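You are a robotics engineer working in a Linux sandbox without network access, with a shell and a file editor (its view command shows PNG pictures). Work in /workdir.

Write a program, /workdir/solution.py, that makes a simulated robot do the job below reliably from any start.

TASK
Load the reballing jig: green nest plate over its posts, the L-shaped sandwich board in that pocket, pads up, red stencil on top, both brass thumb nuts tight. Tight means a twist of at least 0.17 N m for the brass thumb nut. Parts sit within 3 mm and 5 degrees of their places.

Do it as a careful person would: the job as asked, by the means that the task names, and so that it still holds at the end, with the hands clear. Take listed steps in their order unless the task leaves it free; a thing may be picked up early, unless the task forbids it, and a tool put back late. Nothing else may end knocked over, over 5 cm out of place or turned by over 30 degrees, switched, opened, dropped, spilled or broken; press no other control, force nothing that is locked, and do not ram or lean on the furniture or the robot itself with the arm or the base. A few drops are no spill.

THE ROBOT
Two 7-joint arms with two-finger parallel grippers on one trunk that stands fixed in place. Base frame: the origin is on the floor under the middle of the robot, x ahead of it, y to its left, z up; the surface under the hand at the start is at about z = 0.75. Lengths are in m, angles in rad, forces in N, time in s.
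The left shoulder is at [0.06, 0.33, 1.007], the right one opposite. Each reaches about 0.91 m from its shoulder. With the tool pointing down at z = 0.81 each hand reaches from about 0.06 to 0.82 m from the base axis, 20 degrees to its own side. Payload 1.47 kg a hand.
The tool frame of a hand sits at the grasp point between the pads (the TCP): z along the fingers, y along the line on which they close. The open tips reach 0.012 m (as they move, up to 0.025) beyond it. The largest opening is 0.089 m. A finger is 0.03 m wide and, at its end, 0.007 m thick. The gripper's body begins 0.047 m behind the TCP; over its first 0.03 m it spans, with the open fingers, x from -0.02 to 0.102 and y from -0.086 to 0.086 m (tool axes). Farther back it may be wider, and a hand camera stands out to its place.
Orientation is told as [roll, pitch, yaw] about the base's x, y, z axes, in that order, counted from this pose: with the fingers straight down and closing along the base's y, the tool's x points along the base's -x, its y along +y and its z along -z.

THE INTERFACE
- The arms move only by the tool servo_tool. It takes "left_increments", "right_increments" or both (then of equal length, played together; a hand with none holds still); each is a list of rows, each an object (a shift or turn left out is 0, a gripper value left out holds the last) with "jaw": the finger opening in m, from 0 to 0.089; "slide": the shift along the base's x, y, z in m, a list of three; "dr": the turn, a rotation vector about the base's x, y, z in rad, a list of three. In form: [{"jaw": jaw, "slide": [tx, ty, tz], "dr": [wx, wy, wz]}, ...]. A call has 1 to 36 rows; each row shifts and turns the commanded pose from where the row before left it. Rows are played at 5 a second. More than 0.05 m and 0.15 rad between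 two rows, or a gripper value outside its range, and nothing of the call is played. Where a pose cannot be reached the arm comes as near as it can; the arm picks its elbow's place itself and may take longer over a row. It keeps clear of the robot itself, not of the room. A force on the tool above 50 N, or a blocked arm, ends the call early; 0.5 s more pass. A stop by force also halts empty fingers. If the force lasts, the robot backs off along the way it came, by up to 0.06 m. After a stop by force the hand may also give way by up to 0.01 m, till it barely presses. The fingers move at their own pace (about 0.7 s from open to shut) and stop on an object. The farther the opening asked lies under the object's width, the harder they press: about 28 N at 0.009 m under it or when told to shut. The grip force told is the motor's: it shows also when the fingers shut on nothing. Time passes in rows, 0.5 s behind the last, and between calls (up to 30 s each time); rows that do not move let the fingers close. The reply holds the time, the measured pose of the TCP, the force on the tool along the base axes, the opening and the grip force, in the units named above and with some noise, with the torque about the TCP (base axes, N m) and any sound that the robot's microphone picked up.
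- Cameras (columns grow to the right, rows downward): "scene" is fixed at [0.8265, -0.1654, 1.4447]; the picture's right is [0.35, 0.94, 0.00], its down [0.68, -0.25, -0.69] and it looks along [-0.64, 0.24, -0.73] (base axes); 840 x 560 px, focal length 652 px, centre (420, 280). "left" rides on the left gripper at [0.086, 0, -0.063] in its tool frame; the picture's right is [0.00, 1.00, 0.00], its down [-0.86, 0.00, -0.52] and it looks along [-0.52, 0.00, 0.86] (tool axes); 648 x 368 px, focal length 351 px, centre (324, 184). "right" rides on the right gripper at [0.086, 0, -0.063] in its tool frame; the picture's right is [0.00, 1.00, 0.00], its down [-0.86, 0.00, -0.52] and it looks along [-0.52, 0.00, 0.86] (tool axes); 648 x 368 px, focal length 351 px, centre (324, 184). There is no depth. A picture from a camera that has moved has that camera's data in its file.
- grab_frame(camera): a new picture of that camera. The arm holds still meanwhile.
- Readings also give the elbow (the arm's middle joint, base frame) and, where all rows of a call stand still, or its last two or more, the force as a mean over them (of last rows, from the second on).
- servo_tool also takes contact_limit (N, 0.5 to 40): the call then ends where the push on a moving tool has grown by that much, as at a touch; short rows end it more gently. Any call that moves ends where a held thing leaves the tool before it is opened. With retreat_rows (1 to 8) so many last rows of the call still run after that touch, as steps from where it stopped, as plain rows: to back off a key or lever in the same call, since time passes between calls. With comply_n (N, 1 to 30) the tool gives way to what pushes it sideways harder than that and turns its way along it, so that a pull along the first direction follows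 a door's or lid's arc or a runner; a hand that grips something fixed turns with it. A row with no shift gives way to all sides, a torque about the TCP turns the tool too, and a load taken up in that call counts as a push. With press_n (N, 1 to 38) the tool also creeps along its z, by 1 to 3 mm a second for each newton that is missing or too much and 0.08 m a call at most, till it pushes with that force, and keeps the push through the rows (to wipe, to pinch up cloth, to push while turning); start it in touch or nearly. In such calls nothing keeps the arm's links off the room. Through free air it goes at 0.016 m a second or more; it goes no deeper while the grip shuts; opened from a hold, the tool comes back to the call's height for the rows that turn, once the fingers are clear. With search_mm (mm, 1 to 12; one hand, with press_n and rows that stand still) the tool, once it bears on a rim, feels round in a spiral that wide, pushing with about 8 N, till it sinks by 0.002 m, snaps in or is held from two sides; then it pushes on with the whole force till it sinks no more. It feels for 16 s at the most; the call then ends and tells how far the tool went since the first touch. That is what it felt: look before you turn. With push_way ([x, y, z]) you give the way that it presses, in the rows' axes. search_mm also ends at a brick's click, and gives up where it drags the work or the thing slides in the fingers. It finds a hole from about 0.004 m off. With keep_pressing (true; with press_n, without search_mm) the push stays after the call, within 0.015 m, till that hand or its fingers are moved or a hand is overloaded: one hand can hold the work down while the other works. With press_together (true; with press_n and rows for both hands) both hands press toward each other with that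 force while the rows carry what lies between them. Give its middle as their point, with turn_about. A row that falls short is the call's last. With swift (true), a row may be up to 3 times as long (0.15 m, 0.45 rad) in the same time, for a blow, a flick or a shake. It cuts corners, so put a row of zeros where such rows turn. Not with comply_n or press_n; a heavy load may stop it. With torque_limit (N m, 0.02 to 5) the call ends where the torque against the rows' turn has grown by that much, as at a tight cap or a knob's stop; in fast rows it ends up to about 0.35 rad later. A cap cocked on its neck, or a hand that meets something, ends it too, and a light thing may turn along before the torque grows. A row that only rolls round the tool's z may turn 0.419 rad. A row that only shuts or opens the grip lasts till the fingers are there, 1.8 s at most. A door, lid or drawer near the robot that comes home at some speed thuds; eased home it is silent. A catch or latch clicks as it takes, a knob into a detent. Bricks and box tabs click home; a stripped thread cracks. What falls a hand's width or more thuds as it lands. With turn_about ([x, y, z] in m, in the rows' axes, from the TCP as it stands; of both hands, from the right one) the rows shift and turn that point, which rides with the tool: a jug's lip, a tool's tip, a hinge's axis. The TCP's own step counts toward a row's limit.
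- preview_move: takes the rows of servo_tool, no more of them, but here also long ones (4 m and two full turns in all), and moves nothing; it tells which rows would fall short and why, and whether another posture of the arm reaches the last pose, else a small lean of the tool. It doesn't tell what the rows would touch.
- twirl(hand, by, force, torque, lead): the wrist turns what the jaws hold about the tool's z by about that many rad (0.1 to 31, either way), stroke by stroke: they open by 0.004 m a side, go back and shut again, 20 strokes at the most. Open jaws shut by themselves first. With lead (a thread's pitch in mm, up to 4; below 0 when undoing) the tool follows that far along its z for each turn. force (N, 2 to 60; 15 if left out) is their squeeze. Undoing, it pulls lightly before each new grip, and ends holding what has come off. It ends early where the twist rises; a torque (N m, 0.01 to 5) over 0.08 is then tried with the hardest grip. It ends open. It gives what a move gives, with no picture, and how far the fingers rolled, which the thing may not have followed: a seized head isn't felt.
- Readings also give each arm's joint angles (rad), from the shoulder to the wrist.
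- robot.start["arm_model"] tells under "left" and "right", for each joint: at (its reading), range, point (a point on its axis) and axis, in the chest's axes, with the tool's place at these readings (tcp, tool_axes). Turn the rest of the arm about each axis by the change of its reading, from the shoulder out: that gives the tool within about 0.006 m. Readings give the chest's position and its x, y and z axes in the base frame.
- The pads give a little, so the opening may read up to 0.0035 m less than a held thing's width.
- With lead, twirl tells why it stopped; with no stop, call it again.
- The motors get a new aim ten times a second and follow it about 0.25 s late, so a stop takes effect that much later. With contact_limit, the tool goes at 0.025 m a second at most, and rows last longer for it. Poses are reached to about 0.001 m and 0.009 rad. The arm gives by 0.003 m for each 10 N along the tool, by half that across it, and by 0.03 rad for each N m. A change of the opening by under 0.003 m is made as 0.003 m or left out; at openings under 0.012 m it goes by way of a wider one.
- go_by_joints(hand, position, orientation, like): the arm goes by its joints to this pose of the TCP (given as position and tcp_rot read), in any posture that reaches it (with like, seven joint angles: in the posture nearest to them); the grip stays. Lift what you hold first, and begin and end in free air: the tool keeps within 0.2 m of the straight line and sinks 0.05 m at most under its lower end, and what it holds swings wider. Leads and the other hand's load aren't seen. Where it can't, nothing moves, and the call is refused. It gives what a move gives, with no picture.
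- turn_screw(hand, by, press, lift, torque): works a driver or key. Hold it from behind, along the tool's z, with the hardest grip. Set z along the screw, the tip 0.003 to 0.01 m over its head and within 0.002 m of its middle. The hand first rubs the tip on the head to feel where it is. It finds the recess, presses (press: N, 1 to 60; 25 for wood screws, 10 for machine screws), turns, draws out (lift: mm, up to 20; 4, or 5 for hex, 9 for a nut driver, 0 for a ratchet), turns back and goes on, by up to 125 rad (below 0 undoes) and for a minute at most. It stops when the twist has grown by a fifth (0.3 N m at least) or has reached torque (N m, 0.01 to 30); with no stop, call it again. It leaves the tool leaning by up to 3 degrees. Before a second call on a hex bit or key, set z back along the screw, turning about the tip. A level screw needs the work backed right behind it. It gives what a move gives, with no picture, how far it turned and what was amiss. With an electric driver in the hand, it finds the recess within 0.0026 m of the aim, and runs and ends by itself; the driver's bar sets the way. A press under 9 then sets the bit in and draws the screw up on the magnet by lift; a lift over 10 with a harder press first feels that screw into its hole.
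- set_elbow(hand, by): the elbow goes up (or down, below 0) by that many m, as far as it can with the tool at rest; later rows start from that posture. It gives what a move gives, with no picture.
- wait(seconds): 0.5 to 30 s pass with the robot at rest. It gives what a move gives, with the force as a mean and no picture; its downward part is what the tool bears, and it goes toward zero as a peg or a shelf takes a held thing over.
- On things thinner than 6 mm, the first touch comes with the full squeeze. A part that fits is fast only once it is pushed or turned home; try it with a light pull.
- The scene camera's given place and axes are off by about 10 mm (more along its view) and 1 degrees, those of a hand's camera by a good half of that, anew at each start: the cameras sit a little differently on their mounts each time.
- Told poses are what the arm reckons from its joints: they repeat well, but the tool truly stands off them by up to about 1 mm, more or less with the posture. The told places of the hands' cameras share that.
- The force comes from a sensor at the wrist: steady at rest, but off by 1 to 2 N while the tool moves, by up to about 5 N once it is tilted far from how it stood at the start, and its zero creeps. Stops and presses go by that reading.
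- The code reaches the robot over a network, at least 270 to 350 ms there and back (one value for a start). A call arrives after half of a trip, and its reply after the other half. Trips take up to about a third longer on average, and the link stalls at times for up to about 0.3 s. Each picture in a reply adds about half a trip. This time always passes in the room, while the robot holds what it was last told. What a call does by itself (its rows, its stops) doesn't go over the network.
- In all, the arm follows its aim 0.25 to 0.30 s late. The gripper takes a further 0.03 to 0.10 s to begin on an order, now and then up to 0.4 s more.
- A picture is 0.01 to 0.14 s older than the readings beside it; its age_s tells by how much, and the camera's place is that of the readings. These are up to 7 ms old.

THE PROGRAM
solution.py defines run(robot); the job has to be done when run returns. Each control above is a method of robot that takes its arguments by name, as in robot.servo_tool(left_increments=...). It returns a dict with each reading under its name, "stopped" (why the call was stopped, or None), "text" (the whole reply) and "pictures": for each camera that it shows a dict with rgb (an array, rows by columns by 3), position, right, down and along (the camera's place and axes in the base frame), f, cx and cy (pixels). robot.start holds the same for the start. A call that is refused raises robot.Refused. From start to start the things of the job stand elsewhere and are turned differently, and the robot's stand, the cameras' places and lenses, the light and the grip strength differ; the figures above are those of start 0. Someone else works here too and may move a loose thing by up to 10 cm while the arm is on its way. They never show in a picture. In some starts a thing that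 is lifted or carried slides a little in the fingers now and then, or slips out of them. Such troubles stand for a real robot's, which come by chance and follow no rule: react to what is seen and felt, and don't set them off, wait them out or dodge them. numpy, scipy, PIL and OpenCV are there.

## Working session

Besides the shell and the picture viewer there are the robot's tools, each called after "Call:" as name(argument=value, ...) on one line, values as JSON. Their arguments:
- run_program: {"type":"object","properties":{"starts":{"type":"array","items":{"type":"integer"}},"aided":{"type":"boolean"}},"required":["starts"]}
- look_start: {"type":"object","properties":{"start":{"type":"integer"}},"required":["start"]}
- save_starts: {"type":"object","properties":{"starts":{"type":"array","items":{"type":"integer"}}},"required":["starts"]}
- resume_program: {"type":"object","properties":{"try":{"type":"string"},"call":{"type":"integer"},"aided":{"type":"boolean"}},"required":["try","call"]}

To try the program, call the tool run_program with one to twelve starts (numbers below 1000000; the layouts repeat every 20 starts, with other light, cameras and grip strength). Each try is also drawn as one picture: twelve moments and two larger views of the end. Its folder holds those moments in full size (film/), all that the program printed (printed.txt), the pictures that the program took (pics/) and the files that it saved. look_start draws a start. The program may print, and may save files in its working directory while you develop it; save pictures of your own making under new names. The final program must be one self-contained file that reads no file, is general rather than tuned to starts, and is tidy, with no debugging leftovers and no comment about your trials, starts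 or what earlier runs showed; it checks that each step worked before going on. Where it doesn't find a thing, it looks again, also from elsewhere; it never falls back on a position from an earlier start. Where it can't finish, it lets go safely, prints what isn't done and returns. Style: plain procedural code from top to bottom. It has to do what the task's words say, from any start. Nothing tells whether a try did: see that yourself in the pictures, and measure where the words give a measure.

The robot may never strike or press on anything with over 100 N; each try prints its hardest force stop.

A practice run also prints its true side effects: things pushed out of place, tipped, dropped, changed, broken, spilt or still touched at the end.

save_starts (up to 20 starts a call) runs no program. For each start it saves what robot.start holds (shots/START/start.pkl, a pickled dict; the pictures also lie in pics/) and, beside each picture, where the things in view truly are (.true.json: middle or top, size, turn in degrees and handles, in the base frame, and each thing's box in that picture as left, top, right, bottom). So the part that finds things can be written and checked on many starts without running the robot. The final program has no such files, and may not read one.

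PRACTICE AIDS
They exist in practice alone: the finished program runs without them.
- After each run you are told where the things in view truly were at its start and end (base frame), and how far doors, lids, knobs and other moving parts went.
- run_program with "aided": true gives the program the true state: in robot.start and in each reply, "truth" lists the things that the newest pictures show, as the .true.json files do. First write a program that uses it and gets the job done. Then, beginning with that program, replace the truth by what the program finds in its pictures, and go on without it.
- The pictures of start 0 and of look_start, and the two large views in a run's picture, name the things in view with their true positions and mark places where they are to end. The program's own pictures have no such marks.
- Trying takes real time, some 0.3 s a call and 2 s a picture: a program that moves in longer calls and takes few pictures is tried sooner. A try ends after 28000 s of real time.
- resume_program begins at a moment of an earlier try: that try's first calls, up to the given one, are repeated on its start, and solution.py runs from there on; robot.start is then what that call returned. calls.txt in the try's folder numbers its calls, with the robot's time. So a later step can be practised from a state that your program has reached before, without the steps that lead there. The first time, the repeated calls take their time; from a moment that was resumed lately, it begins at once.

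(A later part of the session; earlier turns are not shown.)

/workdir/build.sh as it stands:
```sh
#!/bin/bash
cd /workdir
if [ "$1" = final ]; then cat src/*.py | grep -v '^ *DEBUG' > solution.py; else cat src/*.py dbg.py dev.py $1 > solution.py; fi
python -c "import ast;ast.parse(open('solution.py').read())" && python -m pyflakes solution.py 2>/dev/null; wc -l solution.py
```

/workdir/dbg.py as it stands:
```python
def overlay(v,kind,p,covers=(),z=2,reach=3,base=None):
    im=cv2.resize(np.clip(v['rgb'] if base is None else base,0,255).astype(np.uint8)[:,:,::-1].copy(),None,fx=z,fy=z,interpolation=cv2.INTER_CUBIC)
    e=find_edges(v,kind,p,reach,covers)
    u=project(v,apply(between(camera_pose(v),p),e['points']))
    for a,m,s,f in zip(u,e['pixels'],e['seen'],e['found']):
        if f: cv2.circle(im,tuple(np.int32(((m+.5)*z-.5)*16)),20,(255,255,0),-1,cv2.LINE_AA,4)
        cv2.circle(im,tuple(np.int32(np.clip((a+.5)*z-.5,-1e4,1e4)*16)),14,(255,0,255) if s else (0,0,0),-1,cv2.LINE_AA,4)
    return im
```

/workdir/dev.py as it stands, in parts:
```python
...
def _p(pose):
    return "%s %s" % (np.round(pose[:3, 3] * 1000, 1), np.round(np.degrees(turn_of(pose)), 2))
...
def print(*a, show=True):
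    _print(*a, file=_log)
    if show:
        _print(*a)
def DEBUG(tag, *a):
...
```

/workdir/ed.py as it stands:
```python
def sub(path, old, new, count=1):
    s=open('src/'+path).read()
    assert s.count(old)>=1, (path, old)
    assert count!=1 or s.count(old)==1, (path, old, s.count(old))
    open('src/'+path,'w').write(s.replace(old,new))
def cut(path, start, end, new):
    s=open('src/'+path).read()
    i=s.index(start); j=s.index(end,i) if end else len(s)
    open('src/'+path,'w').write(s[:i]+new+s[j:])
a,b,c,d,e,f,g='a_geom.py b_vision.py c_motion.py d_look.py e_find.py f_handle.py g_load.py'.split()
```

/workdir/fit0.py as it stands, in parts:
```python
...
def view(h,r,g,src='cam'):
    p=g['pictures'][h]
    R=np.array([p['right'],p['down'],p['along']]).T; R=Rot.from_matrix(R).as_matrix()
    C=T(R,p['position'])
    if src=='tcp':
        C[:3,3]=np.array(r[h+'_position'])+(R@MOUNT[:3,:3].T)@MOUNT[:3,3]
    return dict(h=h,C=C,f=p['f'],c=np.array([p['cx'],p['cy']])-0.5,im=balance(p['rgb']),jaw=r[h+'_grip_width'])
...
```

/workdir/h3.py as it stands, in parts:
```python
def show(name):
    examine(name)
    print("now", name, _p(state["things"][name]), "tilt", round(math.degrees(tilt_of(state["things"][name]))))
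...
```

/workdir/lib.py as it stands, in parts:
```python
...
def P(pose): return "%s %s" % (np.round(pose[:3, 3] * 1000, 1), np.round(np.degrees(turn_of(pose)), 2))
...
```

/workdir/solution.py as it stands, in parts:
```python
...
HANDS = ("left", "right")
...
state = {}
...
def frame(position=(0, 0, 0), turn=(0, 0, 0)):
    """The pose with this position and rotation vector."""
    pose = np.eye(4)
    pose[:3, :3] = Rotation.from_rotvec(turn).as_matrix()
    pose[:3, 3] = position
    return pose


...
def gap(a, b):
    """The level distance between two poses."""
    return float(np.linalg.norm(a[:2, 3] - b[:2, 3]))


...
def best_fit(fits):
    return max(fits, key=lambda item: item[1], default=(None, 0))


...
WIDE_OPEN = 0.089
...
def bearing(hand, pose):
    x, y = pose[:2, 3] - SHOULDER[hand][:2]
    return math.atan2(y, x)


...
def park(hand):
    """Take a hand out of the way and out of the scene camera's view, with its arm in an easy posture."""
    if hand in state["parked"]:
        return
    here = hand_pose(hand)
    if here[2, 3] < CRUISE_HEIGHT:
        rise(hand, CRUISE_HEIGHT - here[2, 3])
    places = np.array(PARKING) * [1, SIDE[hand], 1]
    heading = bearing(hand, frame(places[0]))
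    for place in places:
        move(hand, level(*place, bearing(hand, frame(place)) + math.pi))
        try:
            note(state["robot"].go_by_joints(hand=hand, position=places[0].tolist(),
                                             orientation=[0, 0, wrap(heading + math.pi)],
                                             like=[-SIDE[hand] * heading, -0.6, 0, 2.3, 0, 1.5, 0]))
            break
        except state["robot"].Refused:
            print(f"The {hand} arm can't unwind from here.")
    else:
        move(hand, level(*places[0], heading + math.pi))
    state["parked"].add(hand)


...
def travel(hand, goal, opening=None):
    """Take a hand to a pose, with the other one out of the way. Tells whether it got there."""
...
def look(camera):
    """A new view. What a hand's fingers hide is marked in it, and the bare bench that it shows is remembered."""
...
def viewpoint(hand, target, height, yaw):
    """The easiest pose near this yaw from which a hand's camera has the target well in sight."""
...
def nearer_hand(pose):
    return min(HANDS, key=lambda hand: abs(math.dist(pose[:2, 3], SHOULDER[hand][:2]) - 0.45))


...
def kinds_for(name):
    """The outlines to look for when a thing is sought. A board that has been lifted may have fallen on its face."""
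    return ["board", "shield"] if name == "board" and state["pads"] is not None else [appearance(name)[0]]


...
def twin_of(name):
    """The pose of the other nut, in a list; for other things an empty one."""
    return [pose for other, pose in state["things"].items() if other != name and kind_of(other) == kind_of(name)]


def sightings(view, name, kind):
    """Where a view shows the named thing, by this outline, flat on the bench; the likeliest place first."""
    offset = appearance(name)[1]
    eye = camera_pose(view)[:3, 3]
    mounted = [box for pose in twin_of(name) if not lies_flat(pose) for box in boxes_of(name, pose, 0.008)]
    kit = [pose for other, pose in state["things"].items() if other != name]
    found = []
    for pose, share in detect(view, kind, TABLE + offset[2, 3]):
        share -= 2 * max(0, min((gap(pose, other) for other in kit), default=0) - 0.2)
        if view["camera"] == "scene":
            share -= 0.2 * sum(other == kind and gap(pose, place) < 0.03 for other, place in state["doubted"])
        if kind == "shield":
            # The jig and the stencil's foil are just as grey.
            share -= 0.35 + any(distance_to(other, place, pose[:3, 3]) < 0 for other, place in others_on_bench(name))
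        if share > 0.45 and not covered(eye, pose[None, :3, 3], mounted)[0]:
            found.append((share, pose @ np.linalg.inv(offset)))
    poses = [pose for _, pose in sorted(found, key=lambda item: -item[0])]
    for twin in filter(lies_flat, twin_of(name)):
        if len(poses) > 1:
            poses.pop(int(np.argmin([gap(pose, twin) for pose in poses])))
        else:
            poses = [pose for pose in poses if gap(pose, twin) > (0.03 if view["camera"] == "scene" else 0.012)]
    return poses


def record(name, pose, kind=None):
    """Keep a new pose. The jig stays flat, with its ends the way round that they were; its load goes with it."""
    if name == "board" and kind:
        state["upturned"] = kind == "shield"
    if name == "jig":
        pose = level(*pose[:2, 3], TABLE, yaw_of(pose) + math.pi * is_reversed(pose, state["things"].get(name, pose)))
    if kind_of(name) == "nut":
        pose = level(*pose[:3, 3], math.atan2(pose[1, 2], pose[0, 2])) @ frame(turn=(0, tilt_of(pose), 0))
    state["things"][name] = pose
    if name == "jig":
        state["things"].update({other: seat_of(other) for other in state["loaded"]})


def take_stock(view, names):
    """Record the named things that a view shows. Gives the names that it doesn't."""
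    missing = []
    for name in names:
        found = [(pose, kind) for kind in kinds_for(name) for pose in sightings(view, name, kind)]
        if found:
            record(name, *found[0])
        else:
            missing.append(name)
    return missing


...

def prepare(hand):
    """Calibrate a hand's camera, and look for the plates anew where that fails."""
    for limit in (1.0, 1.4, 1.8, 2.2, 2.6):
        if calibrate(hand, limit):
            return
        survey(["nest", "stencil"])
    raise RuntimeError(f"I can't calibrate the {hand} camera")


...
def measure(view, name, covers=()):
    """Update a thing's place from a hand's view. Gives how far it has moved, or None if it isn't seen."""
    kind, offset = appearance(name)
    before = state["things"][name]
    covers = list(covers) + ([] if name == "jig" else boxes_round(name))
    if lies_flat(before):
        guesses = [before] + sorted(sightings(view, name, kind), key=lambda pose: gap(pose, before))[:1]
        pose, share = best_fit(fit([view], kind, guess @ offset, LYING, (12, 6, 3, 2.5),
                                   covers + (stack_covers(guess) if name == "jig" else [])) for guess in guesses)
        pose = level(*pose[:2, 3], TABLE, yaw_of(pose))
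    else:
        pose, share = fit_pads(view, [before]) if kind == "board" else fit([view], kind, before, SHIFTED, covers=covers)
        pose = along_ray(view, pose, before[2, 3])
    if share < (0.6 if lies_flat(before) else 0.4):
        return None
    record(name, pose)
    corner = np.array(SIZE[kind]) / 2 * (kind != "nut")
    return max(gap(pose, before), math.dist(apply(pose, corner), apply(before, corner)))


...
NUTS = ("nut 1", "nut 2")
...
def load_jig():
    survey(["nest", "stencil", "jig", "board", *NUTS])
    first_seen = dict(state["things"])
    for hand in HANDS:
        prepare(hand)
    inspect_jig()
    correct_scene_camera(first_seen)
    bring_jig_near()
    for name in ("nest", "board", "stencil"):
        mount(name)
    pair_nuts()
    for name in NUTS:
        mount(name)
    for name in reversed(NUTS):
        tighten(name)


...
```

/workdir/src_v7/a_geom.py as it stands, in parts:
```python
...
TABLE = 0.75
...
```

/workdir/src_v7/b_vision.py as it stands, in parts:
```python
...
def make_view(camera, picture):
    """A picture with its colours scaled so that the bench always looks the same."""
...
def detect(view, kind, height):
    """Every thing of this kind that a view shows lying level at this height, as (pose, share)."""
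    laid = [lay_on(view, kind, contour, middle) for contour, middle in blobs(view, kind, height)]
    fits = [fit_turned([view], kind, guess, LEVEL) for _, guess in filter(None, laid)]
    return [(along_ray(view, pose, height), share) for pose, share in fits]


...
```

View /workdir/v/a.png

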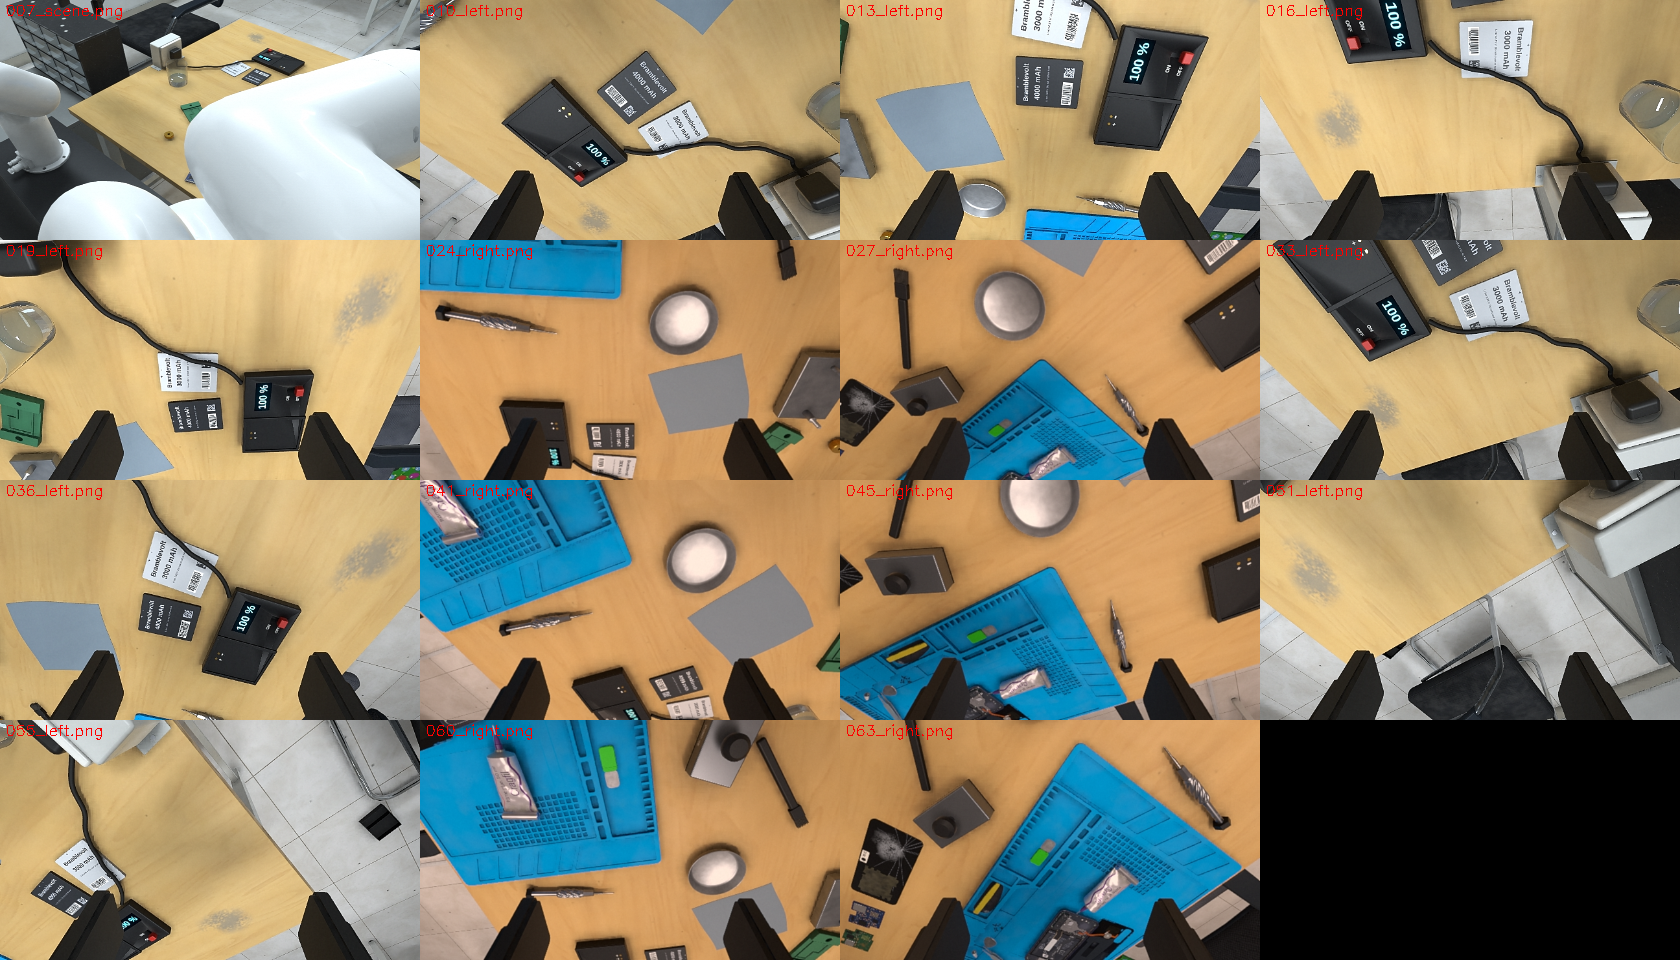

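```bash
cd /workdir && cat > t33.py <<'EOF'
exec(open('lib.py').read())
import json
def load(p):
    d=json.load(open(p.replace('.png','.json')))
    d['rgb']=cv2.imread(p)[:,:,::-1]
    return d
for p in ('007_scene','000_scene'):
    v=make_view('scene',load('runs/042_start2003/pics/%s.png'%p))
    for k in ('nest','stencil','jig','board','nut'):
        print(p,k,[(P(a),round(b,2)) for a,b in detect(v,k,TABLE)])
EOF
python t33.py; python - <<'EOF'
import glob,json,numpy as np
seen={}
for p in sorted(glob.glob('/workdir/runs/*/pics/000_scene.json')+glob.glob('/workdir/shots/*/pics/000_scene.json')):
    d=json.load(open(p)); s=p.split('/')[-3].split('start')[-1]
    seen[s]=d
for s,d in sorted(seen.items(), key=lambda kv: kv[1]['position'][0]):
    print(s,np.round(d['position'],2).tolist(),end=' | ')
EOF
```

```text
007_scene nest [('[431.3 179.3 750. ] [ 0.    0.   65.35]', np.float64(0.33))]
007_scene stencil []
007_scene jig [('[672.2 147.1 750. ] [ 0.   -0.    4.34]', np.float64(0.42)), ('[689.2 236.8 750. ] [ -0.    -0.   177.27]', np.float64(0.51)), ('[808.6 127.9 750. ] [ 0.   -0.    0.53]', np.float64(0.63))]
007_scene board []
007_scene nut [('[308.3 149.9 750. ] [-0.    0.   46.71]', np.float64(1.0))]
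000_scene nest [('[424.7 165.7 750. ] [   0.      0.   -114.63]', np.float64(0.95))]
000_scene stencil [('[ 271.2 -125.4  750. ] [-0.    0.   77.37]', np.float64(0.69))]
000_scene jig [('[ 618.2 -223.5  750. ] [-0.   -0.   66.63]', np.float64(0.35)), ('[410.3  29.6 750. ] [ 0.   -0.   90.88]', np.float64(0.99)), ('[610.  -53.3 750. ] [ -0.    -0.   136.28]', np.float64(0.18)), ('[ 841.1 -213.4  750. ] [-0.   -0.   72.91]', np.float64(0.26)), ('[672.2 147.1 750. ] [ 0.   -0.    4.44]', np.float64(0.43)), ('[688.9 236.5 750. ] [ -0.   -0.  177.2]', np.float64(0.51)), ('[807.1 127.8 750. ] [ 0.   -0.    0.82]', np.float64(0.41)), ('[806.4 204.  750. ] [ 0.   -0.    1.52]', np.float64(0.61)), ('[634.3 654.2 750. ] [ 0.    0.   24.54]', np.float64(0.0))]
000_scene board []
000_scene nut [('[308.3 149.9 750. ] [-0.    0.   46.71]', np.float64(1.0))]
8 [-0.15, -0.42, 1.45] | 1207 [-0.12, -0.48, 1.4] | 2003 [-0.11, -0.39, 1.51] | 1029 [-0.08, -0.41, 1.56] | 15 [-0.06, -0.46, 1.49] | 2006 [-0.06, 0.46, 1.49] | 1056 [-0.04, -0.37, 1.55] | 13 [0.18, -0.64, 1.32] | 1214 [0.45, -0.65, 1.39] | 1055 [0.53, 0.5, 1.35] | 1038 [0.53, -0.64, 1.3] | 2007 [0.62, -0.39, 1.56] | 27 [0.62, -0.43, 1.54] | 1208 [0.62, 0.24, 1.53] | 1044 [0.67, 0.32, 1.51] | 1057 [0.67, 0.49, 1.41] | 1033 [0.68, 0.52, 1.41] | 1210 [0.69, 0.54, 1.53] | 2000 [0.7, -0.04, 1.59] | 1216 [0.7, 0.46, 1.39] | 6 [0.7, 0.48, 1.43] | 1203 [0.71, -0.37, 1.42] | 1017 [0.71, -0.15, 1.53] | 17 [0.72, 0.0, 1.55] | 10 [0.73, -0.82, 1.51] | 3 [0.73, -0.05, 1.54] | 1202 [0.74, 0.29, 1.55] | 20 [0.74, 0.02, 1.55] | 2010 [0.74, 0.36, 1.58] | 1040 [0.74, 0.14, 1.56] | 2001 [0.75, -0.34, 1.52] | 1001 [0.75, 0.39, 1.46] | 1041 [0.75, -0.21, 1.58] | 22 [0.78, 0.48, 1.37] | 1013 [0.78, 0.28, 1.49] | 1119 [0.79, 0.51, 1.46] | 5 [0.79, -0.43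, 1.49] | 1004 [0.79, 0.32, 1.39] | 1019 [0.79, -0.41, 1.55] | 2002 [0.79, -0.23, 1.53] | 4 [0.81, -0.6, 1.39] | 2008 [0.82, -0.27, 1.48] | 26 [0.82, 0.62, 1.85] | 2009 [0.82, -0.21, 1.46] | 1028 [0.82, -0.23, 1.48] | 24 [0.82, -0.76, 1.77] | 0 [0.83, -0.17, 1.44] | 30 [0.83, 0.22, 1.47] | 9 [0.83, 0.01, 1.49] | 23 [0.84, 0.12, 1.41] | 1079 [0.84, -0.46, 1.49] | 1047 [0.84, 0.03, 1.52] | 1051 [0.85, 0.3, 1.46] | 1016 [0.85, 0.18, 1.45] | 1211 [0.86, 0.21, 1.47] | 1065 [0.86, 0.5, 1.41] | 1008 [0.86, 0.25, 1.31] | 2011 [0.86, -0.18, 1.41] | 1026 [0.87, 0.55, 1.32] | 1200 [0.87, 0.13, 1.4] | 1043 [0.87, 0.06, 1.37] | 14 [0.88, -0.05, 1.44] | 1206 [0.88, 0.34, 1.36] | 1015 [0.88, -0.11, 1.47] | 1209 [0.89, -0.0, 1.41] | 1006 [0.89, 0.01, 1.42] | 1 [0.89, -0.33, 1.41] | 1204 [0.89, -0.44, 1.42] | 1145 [0.89, 0.57, 1.3] | 1213 [0.9, 0.23, 1.37] | 21 [0.9, -0.14, 1.47] | 2 [0.9, -0.14, 1.46] | 1000 [0.9, 0.07, 1.4] | 1014 [0.91, 0.11, 1.37] | 2004 [0.91, -0.14, 1.47] | 1003 [0.92, 0.09, 1.45] | 1030 [0.92, -0.07, 1.44] | 1050 [0.93, -0.03, 1.43] | 1011 [0.94, 0.16, 1.39] | 1054 [0.94, -0.11, 1.33] | 1105 [0.95, -0.29, 1.49] | 1012 [0.96, -0.8, 1.56] | 1002 [0.97, -0.05, 1.39] | 1201 [0.97, -0.18, 1.37] | 1024 [0.98, -0.12, 1.43] | 16 [0.98, -0.08, 1.35] | 1010 [0.99, 0.37, 1.52] | 7 [1.0, 0.1, 1.31] | 1212 [1.0, -0.23, 1.33] | 1219 [1.01, 0.38, 1.43] | 1007 [1.01, -0.01, 1.32] | 1025 [1.02, -0.08, 1.5] | 12 [1.03, -0.12, 1.31] | 18 [1.05, -0.06, 1.79] | 1125 [1.05, 0.24, 1.44] | 1205 [1.06, -0.11, 1.46] | 25 [1.08, -0.24, 1.39] | 1099 [1.1, 0.05, 1.48] | 1085 [1.1, -0.08, 1.43] | 2005 [1.1, 0.13, 1.42] | 1059 [1.1, -0.29, 1.4] | 1045 [1.13, -0.24, 1.32] | 1032 [1.14, -0.52, 1.61] | 1039 [1.17, -0.11, 1.39] | 1042 [1.2, -0.02, 1.67] | 28 [1.2, -0.15, 1.62] | 11 [1.2, 0.38, 1.57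] | 19 [1.38, -0.52, 1.49] | 39 [1.44, -0.26, 1.57] | 
```

```bash
cd /workdir && cat > p6.py <<'EOF'
exec(open('ed.py').read())
sub(e, '''    """Where a view shows the named thing, by this outline, flat on the bench; the likeliest place first."""''',
 '''    """Where a view shows the named thing, by this outline, flat on the bench, as (pose, share)."""''')
cut(e, '''            found.append((share, pose @ np.linalg.inv(offset)))''', '''def record(''', '''            found.append((pose @ np.linalg.inv(offset), share))
    for twin in filter(lies_flat, twin_of(name)):
        if len(found) > 1:
            found.pop(int(np.argmin([gap(pose, twin) for pose, _ in found])))
        elif found and gap(found[0][0], twin) < (0.03 if view["camera"] == "scene" else 0.012):
            found = []
    return found


''')
cut(e, 'def take_stock(', 'def prepare(', '''def take_stock(views, names):
    """Record the named things where these views show them best. Gives the names that they don't show."""
    missing = []
    for name in names:
        found = [(pose, share, kind) for view, kind in product(views, kinds_for(name))
                 for pose, share in sightings(view, name, kind)]
        if found:
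            pose, _, kind = best_fit(found)
            record(name, pose, kind)
        else:
            missing.append(name)
    return missing


def survey(names, more_views=()):
    """Find the named things from afar: by the scene camera, then by the hands' cameras, from the kit outward."""
    for hand in HANDS:
        park(hand)
    missing = take_stock([look("scene"), *more_views], names)
    DEBUG("survey", names, missing, [_p(state["things"][name]) for name in names if name not in missing])
    spots = [frame((x, y, TABLE)) for x in (0.48, 0.32, 0.64) for y in (0, 0.17, -0.17, 0.34, -0.34)]
    while missing and spots:
        spots.sort(key=lambda spot: sum(gap(spot, pose) ** 2 for pose in state["things"].values()))
        spot = spots.pop(0)
        hand = nearer_hand(spot)
        for roll in (-1.6, 1.6):
            if missing:
                travel(hand, viewpoint(hand, spot, 0.95, bearing(hand, spot) + math.pi + roll), WIDE_OPEN)
                missing = take_stock([look(hand)], missing)
                DEBUG("sweep", spot[:2, 3], missing, [_p(state["things"][name]) for name in names if name not in missing])
    if missing:
        raise RuntimeError("I can't find the " + " or the ".join(missing))


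''')
sub(e, '''        guesses = [before] + sorted(sightings(view, name, kind), key=lambda pose: gap(pose, before))[:1]
''', '''        seen = [pose for pose, _ in sightings(view, name, kind)]
        guesses = [before] + sorted(seen, key=lambda pose: gap(pose, before))[:1]
''')
sub(g, '''    survey(["nest", "stencil", "jig", "board", *NUTS])
''', '''    # The plates are the hardest to mistake, so they tell where to look for the rest.
    for names in (["nest", "stencil"], ["jig", "board", *NUTS]):
        survey(names, [make_view("scene", state["robot"].start["pictures"]["scene"])])
''')
sub(c, '''    """Take a hand out of the way and out of the scene camera's view, with its arm in an easy posture."""''',
 '''    """Take a hand out of the way, with its arm in an easy posture."""''')
EOF
python p6.py && ./build.sh final; awk 'length>120' solution.py; python lint.py; cat runs/042_start2005/printed.txt | head -3; ls runs/042_start2005/pics | head -60 | tr '\n' ' '
```

```text
1740 solution.py
unused ['run'] dups []
run UNDEFINED {'trouble'}
The left camera fits its views to 0.35 px.
The right camera fits its views to 0.53 px.
The nest is in its place.
000_left.json 000_left.png 000_right.json 000_right.png 000_scene.json 000_scene.png 007_scene.json 007_scene.png 009_left.json 009_left.png 012_left.json 012_left.png 016_left.json 016_left.png 018_left.json 018_left.png 021_left.json 021_left.png 023_left.json 023_left.png 031_right.json 031_right.png 033_right.json 033_right.png 037_right.json 037_right.png 040_right.json 040_right.png 042_right.json 042_right.png 045_right.json 045_right.png 052_left.json 052_left.png 054_left.json 054_left.png 055_scene.json 055_scene.png 057_left.json 057_left.png 061_left.json 061_left.png 077_left.json 077_left.png 079_left.json 079_left.png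 083_left.json 083_left.png 086_left.json 086_left.png 090_left.json 090_left.png 093_left.json 093_left.png 095_left.json 095_left.png 099_left.json 099_left.png 101_left.json 101_left.png 
```

Call:
save_starts(starts=[3000,3001,3002,3003,3004,3005,3006,3007,3008,3009,3010,3011,3012,3013,3014,3015,3016,3017,3018,3019])

```text
shots/3000: start.pkl, pics/000_scene.true.json, pics/000_right.true.json, pics/000_left.true.json
shots/3001: start.pkl, pics/000_scene.true.json, pics/000_right.true.json, pics/000_left.true.json
shots/3002: start.pkl, pics/000_scene.true.json, pics/000_right.true.json, pics/000_left.true.json
shots/3003: start.pkl, pics/000_scene.true.json, pics/000_right.true.json, pics/000_left.true.json
shots/3004: start.pkl, pics/000_scene.true.json, pics/000_right.true.json, pics/000_left.true.json
shots/3005: start.pkl, pics/000_scene.true.json, pics/000_right.true.json, pics/000_left.true.json
shots/3006: start.pkl, pics/000_scene.true.json, pics/000_right.true.json, pics/000_left.true.json
shots/3007: start.pkl, pics/000_scene.true.json, pics/000_right.true.json, pics/000_left.true.json
shots/3008: start.pkl, pics/000_scene.true.json, pics/000_right.true.json, pics/000_left.true.json
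shots/3009: start.pkl, pics/000_scene.true.json, pics/000_right.true.json, pics/000_left.true.json
shots/3010: start.pkl, pics/000_scene.true.json, pics/000_right.true.json, pics/000_left.true.json
shots/3011: start.pkl, pics/000_scene.true.json, pics/000_right.true.json, pics/000_left.true.json
shots/3012: start.pkl, pics/000_scene.true.json, pics/000_right.true.json, pics/000_left.true.json
shots/3013: start.pkl, pics/000_scene.true.json, pics/000_right.true.json, pics/000_left.true.json
shots/3014: start.pkl, pics/000_scene.true.json, pics/000_right.true.json, pics/000_left.true.json
shots/3015: start.pkl, pics/000_scene.true.json, pics/000_right.true.json, pics/000_left.true.json
shots/3016: start.pkl, pics/000_scene.true.json, pics/000_right.true.json, pics/000_left.true.json
shots/3017: start.pkl, pics/000_scene.true.json, pics/000_right.true.json, pics/000_left.true.json
shots/3018: start.pkl, pics/000_scene.true.json, pics/000_right.true.json, pics/000_left.true.json
shots/3019: start.pkl, pics/000_scene.true.json, pics/000_right.true.json, pics/000_left.true.json
```

```bash
cd /workdir; ls; wc -l src/* solution.py; cat build.sh
```

```text
base.py
build.sh
cal2.pkl
d.sh
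dbg.py
dev.py
e1.py
e2.py
e3.py
ed.py
final_v7.py
fit0.py
h1.py
h2.py
h3.py
h4.py
h5.py
h6.py
h7.py
lib.py
lint.py
m.py
p1.py
p2.py
p3.py
p4.py
p5.py
p6.py
pics
runs
s.sh
shots
slip.py
solution.py
src
src_v1
src_v2
src_v3
src_v4
src_v5
src_v6
src_v7
start0
t1.py
t10.py
t11.py
t12.py
t13.py
t14.py
t15.py
t16.py
t17.py
t18.py
t19.py
t2.py
t20.py
t21.py
t22.py
t23.py
t24.py
t25.py
t26.py
t27.py
t28.py
t29.py
t3.py
t30.py
t31.py
t32.py
t33.py
t4.py
t5.py
t6.py
t7.py
t8.py
t9.py
v
x1.py
   145 src/a_geom.py
   359 src/b_vision.py
   157 src/c_motion.py
   117 src/d_look.py
   225 src/e_find.py
   434 src/f_handle.py
   321 src/g_load.py
  1740 solution.py
  3498 total
#!/bin/bash
cd /workdir
if [ "$1" = final ]; then cat src/*.py | grep -v '^ *DEBUG' > solution.py; else cat src/*.py dbg.py dev.py $1 > solution.py; fi
python -c "import ast;ast.parse(open('solution.py').read())" && python -m pyflakes solution.py 2>/dev/null; wc -l solution.py
```

```bash
cd /workdir; cat src/g_load*; cat t33.py
```

```text
# ---------------------------------------------------------------- loading the jig

ATTEMPTS = 24
NUTS = ("nut 1", "nut 2")
# Twists: for each call that runs a nut down, the most that is tried on it, and what it then has to bear.
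RUN_DOWN_TORQUES = (0.22, 0.22, 0.22, 0.22, 0.14)
FINGER_TIGHT, TIGHT = 0.35, 0.19
PITCH = 1.0
NUT_OPENING = 0.036
# A nut slips over its post till its underside is at this height; then the thread takes it.
THREAD_START = 0.0428


def pose_in_hand(view):
    """Measure how the held thing sits in the fingers; None if it can't be made out."""
    hand, name, held = (state["holding"][key] for key in ("hand", "name", "held"))
    kind, guess = kind_of(name), hand_pose(hand) @ held
    pitch = 1e-6 if kind == "nut" else 0.1
    pose, _ = fit([view], kind, guess, np.array([0.005, 1e-6, 0.002, 1e-6, pitch, 1e-6]), (20, 10, 5))
    pose, share = fit([view], kind, pose, np.array([0.005, 0.001, 0.002, 1e-6, pitch, 0.01]), (3, 2.5))
    if name == "board":
        pose, share = fit_pads(view, [guess, pose])
    DEBUG("in hand", name, view, pose, share, between(hand_pose(hand), pose))
    return between(hand_pose(hand), pose) if share > (0.75 if kind == "nut" else 0.6) else None


def seating_pose():
    """The hand's pose that puts the held thing in its seat."""
    hand, name, held = (state["holding"][key] for key in ("hand", "name", "held"))
    return hand_for(hand, name, seat_of(name), held)


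def bring_over(height):
    """Carry what is held over its seat, with its underside at this height on the jig. Tells whether it is there."""
    hand, name = state["holding"]["hand"], state["holding"]["name"]
    aside = -0.03 if kind_of(name) == "nut" else 0
    travel(hand, at_height(seating_pose() @ frame((aside, 0, 0)), CARRY_HEIGHT))
    for attempt in range(7):
        if not holds():
            return False
        view = look(hand)
        held = pose_in_hand(view)
        if held is None:
            print(f"The {name} doesn't sit well in the fingers.")
            return False
        state["holding"]["held"] = held
        moved = measure(view, "jig", boxes_of(name, hand_pose(hand) @ held, 0.002))
        if attempt == 0 and moved is None:
            # From here the hand may hide too much of the jig.
            travel(hand, viewpoint(hand, seating_pose() @ frame((0.04, 0, 0)), CARRY_HEIGHT, yaw_of(seating_pose())))
            moved = measure(look(hand), "jig", boxes_of(name, hand_pose(hand) @ held, 0.002))
        if attempt == 0 and (moved is None or moved > 0.02):
            print("The jig isn't seen where it was.")
            return False
        goal = shifted(seating_pose(), [0, 0, height - SEAT[name][2]])
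        if tilt_of(goal) > 0.25 or strain(hand, goal) > 1.05:
            return False
        turn_left = np.linalg.norm(turn_of(between(goal, hand_pose(hand))))
        if attempt > 0 and gap(goal, hand_pose(hand)) < 0.0006 and turn_left < 0.015:
            break
        if attempt == 0 and move(hand, at_height(goal, CARRY_HEIGHT))["stopped"]:
            return False
        if attempt == 0 and move(hand, goal, step=0.005, contact_limit=6)["stopped"]:
            return False
        align(hand, goal)
    return holds()


def nut_height(hand, name, expected):
    """How high a nut's underside stands on its post, in the jig's frame; the post's top if it isn't seen there."""
    view = look(hand)
    measure(view, "jig", boxes_of(name, seat_of(name) @ frame((0, 0, 0.005)), (0.002, 0.002, 0.009)))
    guess = at_height(seat_of(name), TABLE + expected)
    pose, share = fit([view], "nut", guess, np.array([0.0001, 0.0005, 0.01, 1e-6, 1e-6, 1e-6]), (16, 8, 3, 2.5))
    DEBUG("nut height", name, view, pose, share, between(guess, pose))
    return pose[2, 3] - TABLE if share > 0.5 else POST_TOP


def lower_board(hand, height, force, step):
    """Lower the board, and do so anew where the hand has drifted on the way: the pocket's rim is too low to be felt."""
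    reached = lower(hand, height, force, step)
    for _ in range(5):
        DEBUG("drift", gap(hand_pose(hand), seating_pose()), reached - seating_pose()[2, 3])
        if gap(hand_pose(hand), seating_pose()) < 0.0007 or not holds():
            break
        align(hand, at_height(seating_pose(), reached + 0.002))
        reached = lower(hand, height, force, step)
    return reached


def insert():
    """Lower what is held into its seat, or a nut onto the start of its thread. Tells whether it went in."""
    hand, name = state["holding"]["hand"], state["holding"]["name"]
    nut = kind_of(name) == "nut"
    end, force, step, snagged = (THREAD_START, 4.0, 0.001, 0.0015) if nut else (SEAT[name][2], 10.0, 0.0015, 0.0025)
    for attempt in range(3):
        if not bring_over(0.029 if name == "board" else POST_TOP + 0.003):
            return False
        home = seating_pose()[2, 3] - SEAT[name][2] + end
        short = (lower_board if name == "board" else lower)(hand, home - 0.004, force, step) - home
        DEBUG("lowered", name, short)
        if short > snagged and name != "board" and holds():
            play(hand, [{"slide": [0, 0, 0]}] * 2, press_n=8, search_mm=2 + attempt)
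            rise(hand, 0.002)
            short = lower(hand, hand_pose(hand)[2, 3] - 0.005 if nut else home - 0.004, force, step) - home
            DEBUG("searched", short)
        if not holds():
            return False
        if nut:
            short = nut_height(hand, name, end) - end
        if short < 0.0025:
            return short > -0.003
        # A nut that withstands a light pull has been taken by the thread after all.
        if nut and rise(hand, 0.008, 0.001, contact_limit=5)["stopped"]:
            return holds()
        print(f"The {name} stopped {1000 * short:.0f} mm short.")
    return False


def sits_flat(name, pose):
    """Whether the board or a plate, in this pose, lies flat in its seat."""
    off = between(seat_of(name), pose)
    flat = abs(off[2, 3]) < (0.0012 if name == "board" else 0.002) and tilt_of(off) < 0.03
    return flat and math.hypot(*off[:2, 3]) < 0.005 and abs(yaw_of(off)) < 0.06


def is_seated(hand, name):
    """Look whether the board or a plate lies flat in its seat."""
    travel(hand, viewpoint(hand, seat_of(name), CARRY_HEIGHT, yaw_of(hand_pose(hand))))
    view = look(hand)
    if name == "board":
        measure(view, "jig")
        pose, share = fit_pads(view, [seat_of(name)])
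    else:
        pose, share = fit([view], name, seat_of(name), LOOSE, (6, 3, 2.5), stack_covers(state["things"]["jig"]))
    DEBUG("seated", name, view, pose, share, between(seat_of(name), pose), stack_covers(state["things"]["jig"]))
    return share > (0.45 if name == "board" else 0.6) and sits_flat(name, pose)


def centre_on_post(hand, name):
    """Put the open fingers round a nut on its post, with the wrist in the middle of its range."""
    held = frame((0, 0, -0.006 - tip_depth(SIZE["nut"][0])))
    goal = hand_for(hand, name, seat_of(name), held)
    if gap(goal, hand_pose(hand)) > 0.004:
        travel(hand, shifted(goal, [0, 0, 0.005]), NUT_OPENING)
    move(hand, level(*hand_pose(hand)[:3, 3], yaw_of(goal)), NUT_OPENING)
    measure(look(hand), "jig", boxes_of(name, seat_of(name) @ frame((0, 0, 0.003)), (0.002, 0.002, 0.007)))
    align(hand, hand_for(hand, name, seat_of(name), held))


def twist(hand, name, by, torque):
    """Turn a nut down its post. Where its twist rises to this torque, that is noted as borne."""
    centre_on_post(hand, name)
    reply = note(state["robot"].twirl(hand=hand, by=by, force=20, torque=torque, lead=PITCH))
    DEBUG("twirl", reply["fingers rolled"], reply["strokes"], reply["stopped"], torque)
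    if "torque asked for" in (reply["stopped"] or ""):
        state["borne"][name] = torque
    return reply


def screw_down(hand, name):
    """Turn a nut that stands on its post till it bears on the stencil. Tells whether it does; if not, it is undone."""
    state["borne"][name] = turned = 0
    for torque in RUN_DOWN_TORQUES:
        reply = twist(hand, name, 13, torque)
        turned += abs(reply["fingers rolled"])
        if "nothing" in (reply["stopped"] or ""):
            return False
        if state["borne"][name]:
            centre_on_post(hand, name)
            rise(hand, 0.015)
            if nut_height(hand, name, SEAT[name][2]) < SEAT[name][2] + 0.003:
                return True
            break
    while turned > -math.pi:
        centre_on_post(hand, name)
        note(state["robot"].twirl(hand=hand, by=-13, force=30, lead=-PITCH))
        turned -= 13
        if reading(hand, "grasp_force") > 8:
            set_opening(hand, NUT_OPENING)
            break
    return False


def tighten(name):
    """Give a nut that is down a last turn, as hard as the fingers can, and more till it has borne the twist needed."""
    hand = nearer_hand(seat_of(name))
    twist(hand, name, 2.0, FINGER_TIGHT)
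    for _ in range(8):
        if state["borne"][name] < TIGHT:
            twist(hand, name, 0.6, TIGHT)


def at_seat(name):
    """Whether a thing was last seen in its seat, or a nut on its post."""
    off = between(seat_of(name), state["things"][name])
    if kind_of(name) == "nut":
        return math.hypot(*off[:2, 3]) < 0.004 and off[2, 3] < 0.009 and tilt_of(off) < 0.2
    return np.linalg.norm(off[:3, 3]) < 0.004 and np.linalg.norm(turn_of(off)) < 0.05


def follow_plate(name):
    """A plate that lies level at the height of its seat is on the posts, and so shows where the jig has slid to."""
    off = between(seat_of(name), state["things"][name])
    if abs(off[2, 3]) < 0.0015 and tilt_of(off) < 0.03 and math.hypot(*off[:2, 3]) < 0.025 and abs(yaw_of(off)) < 0.4:
        record("jig", state["things"][name] @ np.linalg.inv(frame(SEAT[name])))


def put_in(name):
    """Take a thing that lies flat on the bench to its seat and let go of it. Gives the hand that did so, or None."""
    if not take(name, True):
        return None
    hand = state["holding"]["hand"]
    if not insert():
        if holds():
            state["misses"].append((name, hand))
            set_down()
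        else:
            lost()
        return None
    record(name, seat_of(name))
    if kind_of(name) == "nut":
        set_opening(hand, NUT_OPENING)
        state["holding"] = None
    else:
        release()
    return hand


def mount(name):
    """Put a part in its place on the jig, with new tries where it slips, jams or is moved."""
    doubts = 0
    for _ in range(ATTEMPTS):
        hand = None
        if kind_of(name) == "shield":
            move_aside(name)
        elif at_seat(name) and doubts < 2:
            hand = nearer_hand(seat_of(name))
        elif kind_of(name) != "nut" and sits_flat(name, state["things"][name]):
            break
        elif choose_grip(name, True)[0] is None:
            move_aside(name)
        elif failed_grips(name) > 1:
            move_aside(name, [(name, state["things"][name])])
        else:
            doubts = 0
            hand = put_in(name)
        if hand is not None:
            if screw_down(hand, name) if kind_of(name) == "nut" else is_seated(hand, name):
                break
            print(f"The {name} doesn't sit right.")
            state["misses"].append((name, hand))
            doubts += 1
        examine(name)
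        if lies_flat(state["things"][name]):
            inspect_jig()
            bring_jig_near()
        elif name in ("nest", "stencil"):
            follow_plate(name)
    else:
        raise RuntimeError(f"I can't get the {name} into its place")
    state["loaded"].append(name)
    record(name, seat_of(name))
    print(f"The {name} is in its place.")


def pair_nuts():
    """Give each post the nut that lies nearer to it."""
    things = state["things"]
    kept, swapped = (gap(things[a], seat_of("nut 1")) ** 2 + gap(things[b], seat_of("nut 2")) ** 2
                     for a, b in (NUTS, NUTS[::-1]))
    if swapped < kept:
        things["nut 1"], things["nut 2"] = things["nut 2"], things["nut 1"]


def load_jig():
    # The plates are the hardest to mistake, so they tell where to look for the rest.
    for names in (["nest", "stencil"], ["jig", "board", *NUTS]):
        survey(names, [make_view("scene", state["robot"].start["pictures"]["scene"])])
    first_seen = dict(state["things"])
    for hand in HANDS:
        prepare(hand)
    inspect_jig()
    correct_scene_camera(first_seen)
    bring_jig_near()
    for name in ("nest", "board", "stencil"):
        mount(name)
    pair_nuts()
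    for name in NUTS:
        mount(name)
    for name in reversed(NUTS):
        tighten(name)


def clear_hands():
    if state["holding"]:
        set_down()
    for hand in HANDS:
        park(hand)


def run(robot):
    state.update({"robot": robot, "reply": robot.start, "things": {}, "loaded": ["jig"], "holding": None,
                  "pads": None, "upturned": False, "doubted": [], "failed grips": [], "misses": [], "parked": set(),
                  "borne": {name: 0 for name in NUTS}, "slid": np.zeros(3),
                  "bare": np.zeros(BENCH_GRID.shape[:2], bool),
                  "tip error": {hand: 0.001 for hand in HANDS},
                  "offset": {hand: np.zeros(3) for hand in HANDS},
                  "camera error": {camera: np.eye(4) for camera in HANDS + ("scene",)}})
    for step in (load_jig, clear_hands, put_jig_back, clear_hands):
        try:
            step()
        except (RuntimeError, np.linalg.LinAlgError, robot.Refused) as trouble:
            print("Stopped:", trouble)
    undone = [f"the {name} isn't in its place" for name in SEAT if name not in state["loaded"]]
    undone += [f"the {name} isn't tight" for name in NUTS if name in state["loaded"] and state["borne"][name] < TIGHT]
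    if not jig_is_back():
        undone.append("the jig isn't back where it stood")
    print("Not done: " + ", ".join(undone) if undone else "The jig is loaded and both nuts are tight.")
exec(open('lib.py').read())
import json
def load(p):
    d=json.load(open(p.replace('.png','.json')))
    d['rgb']=cv2.imread(p)[:,:,::-1]
    return d
for p in ('007_scene','000_scene'):
    v=make_view('scene',load('runs/042_start2003/pics/%s.png'%p))
    for k in ('nest','stencil','jig','board','nut'):
        print(p,k,[(P(a),round(b,2)) for a,b in detect(v,k,TABLE)])
```

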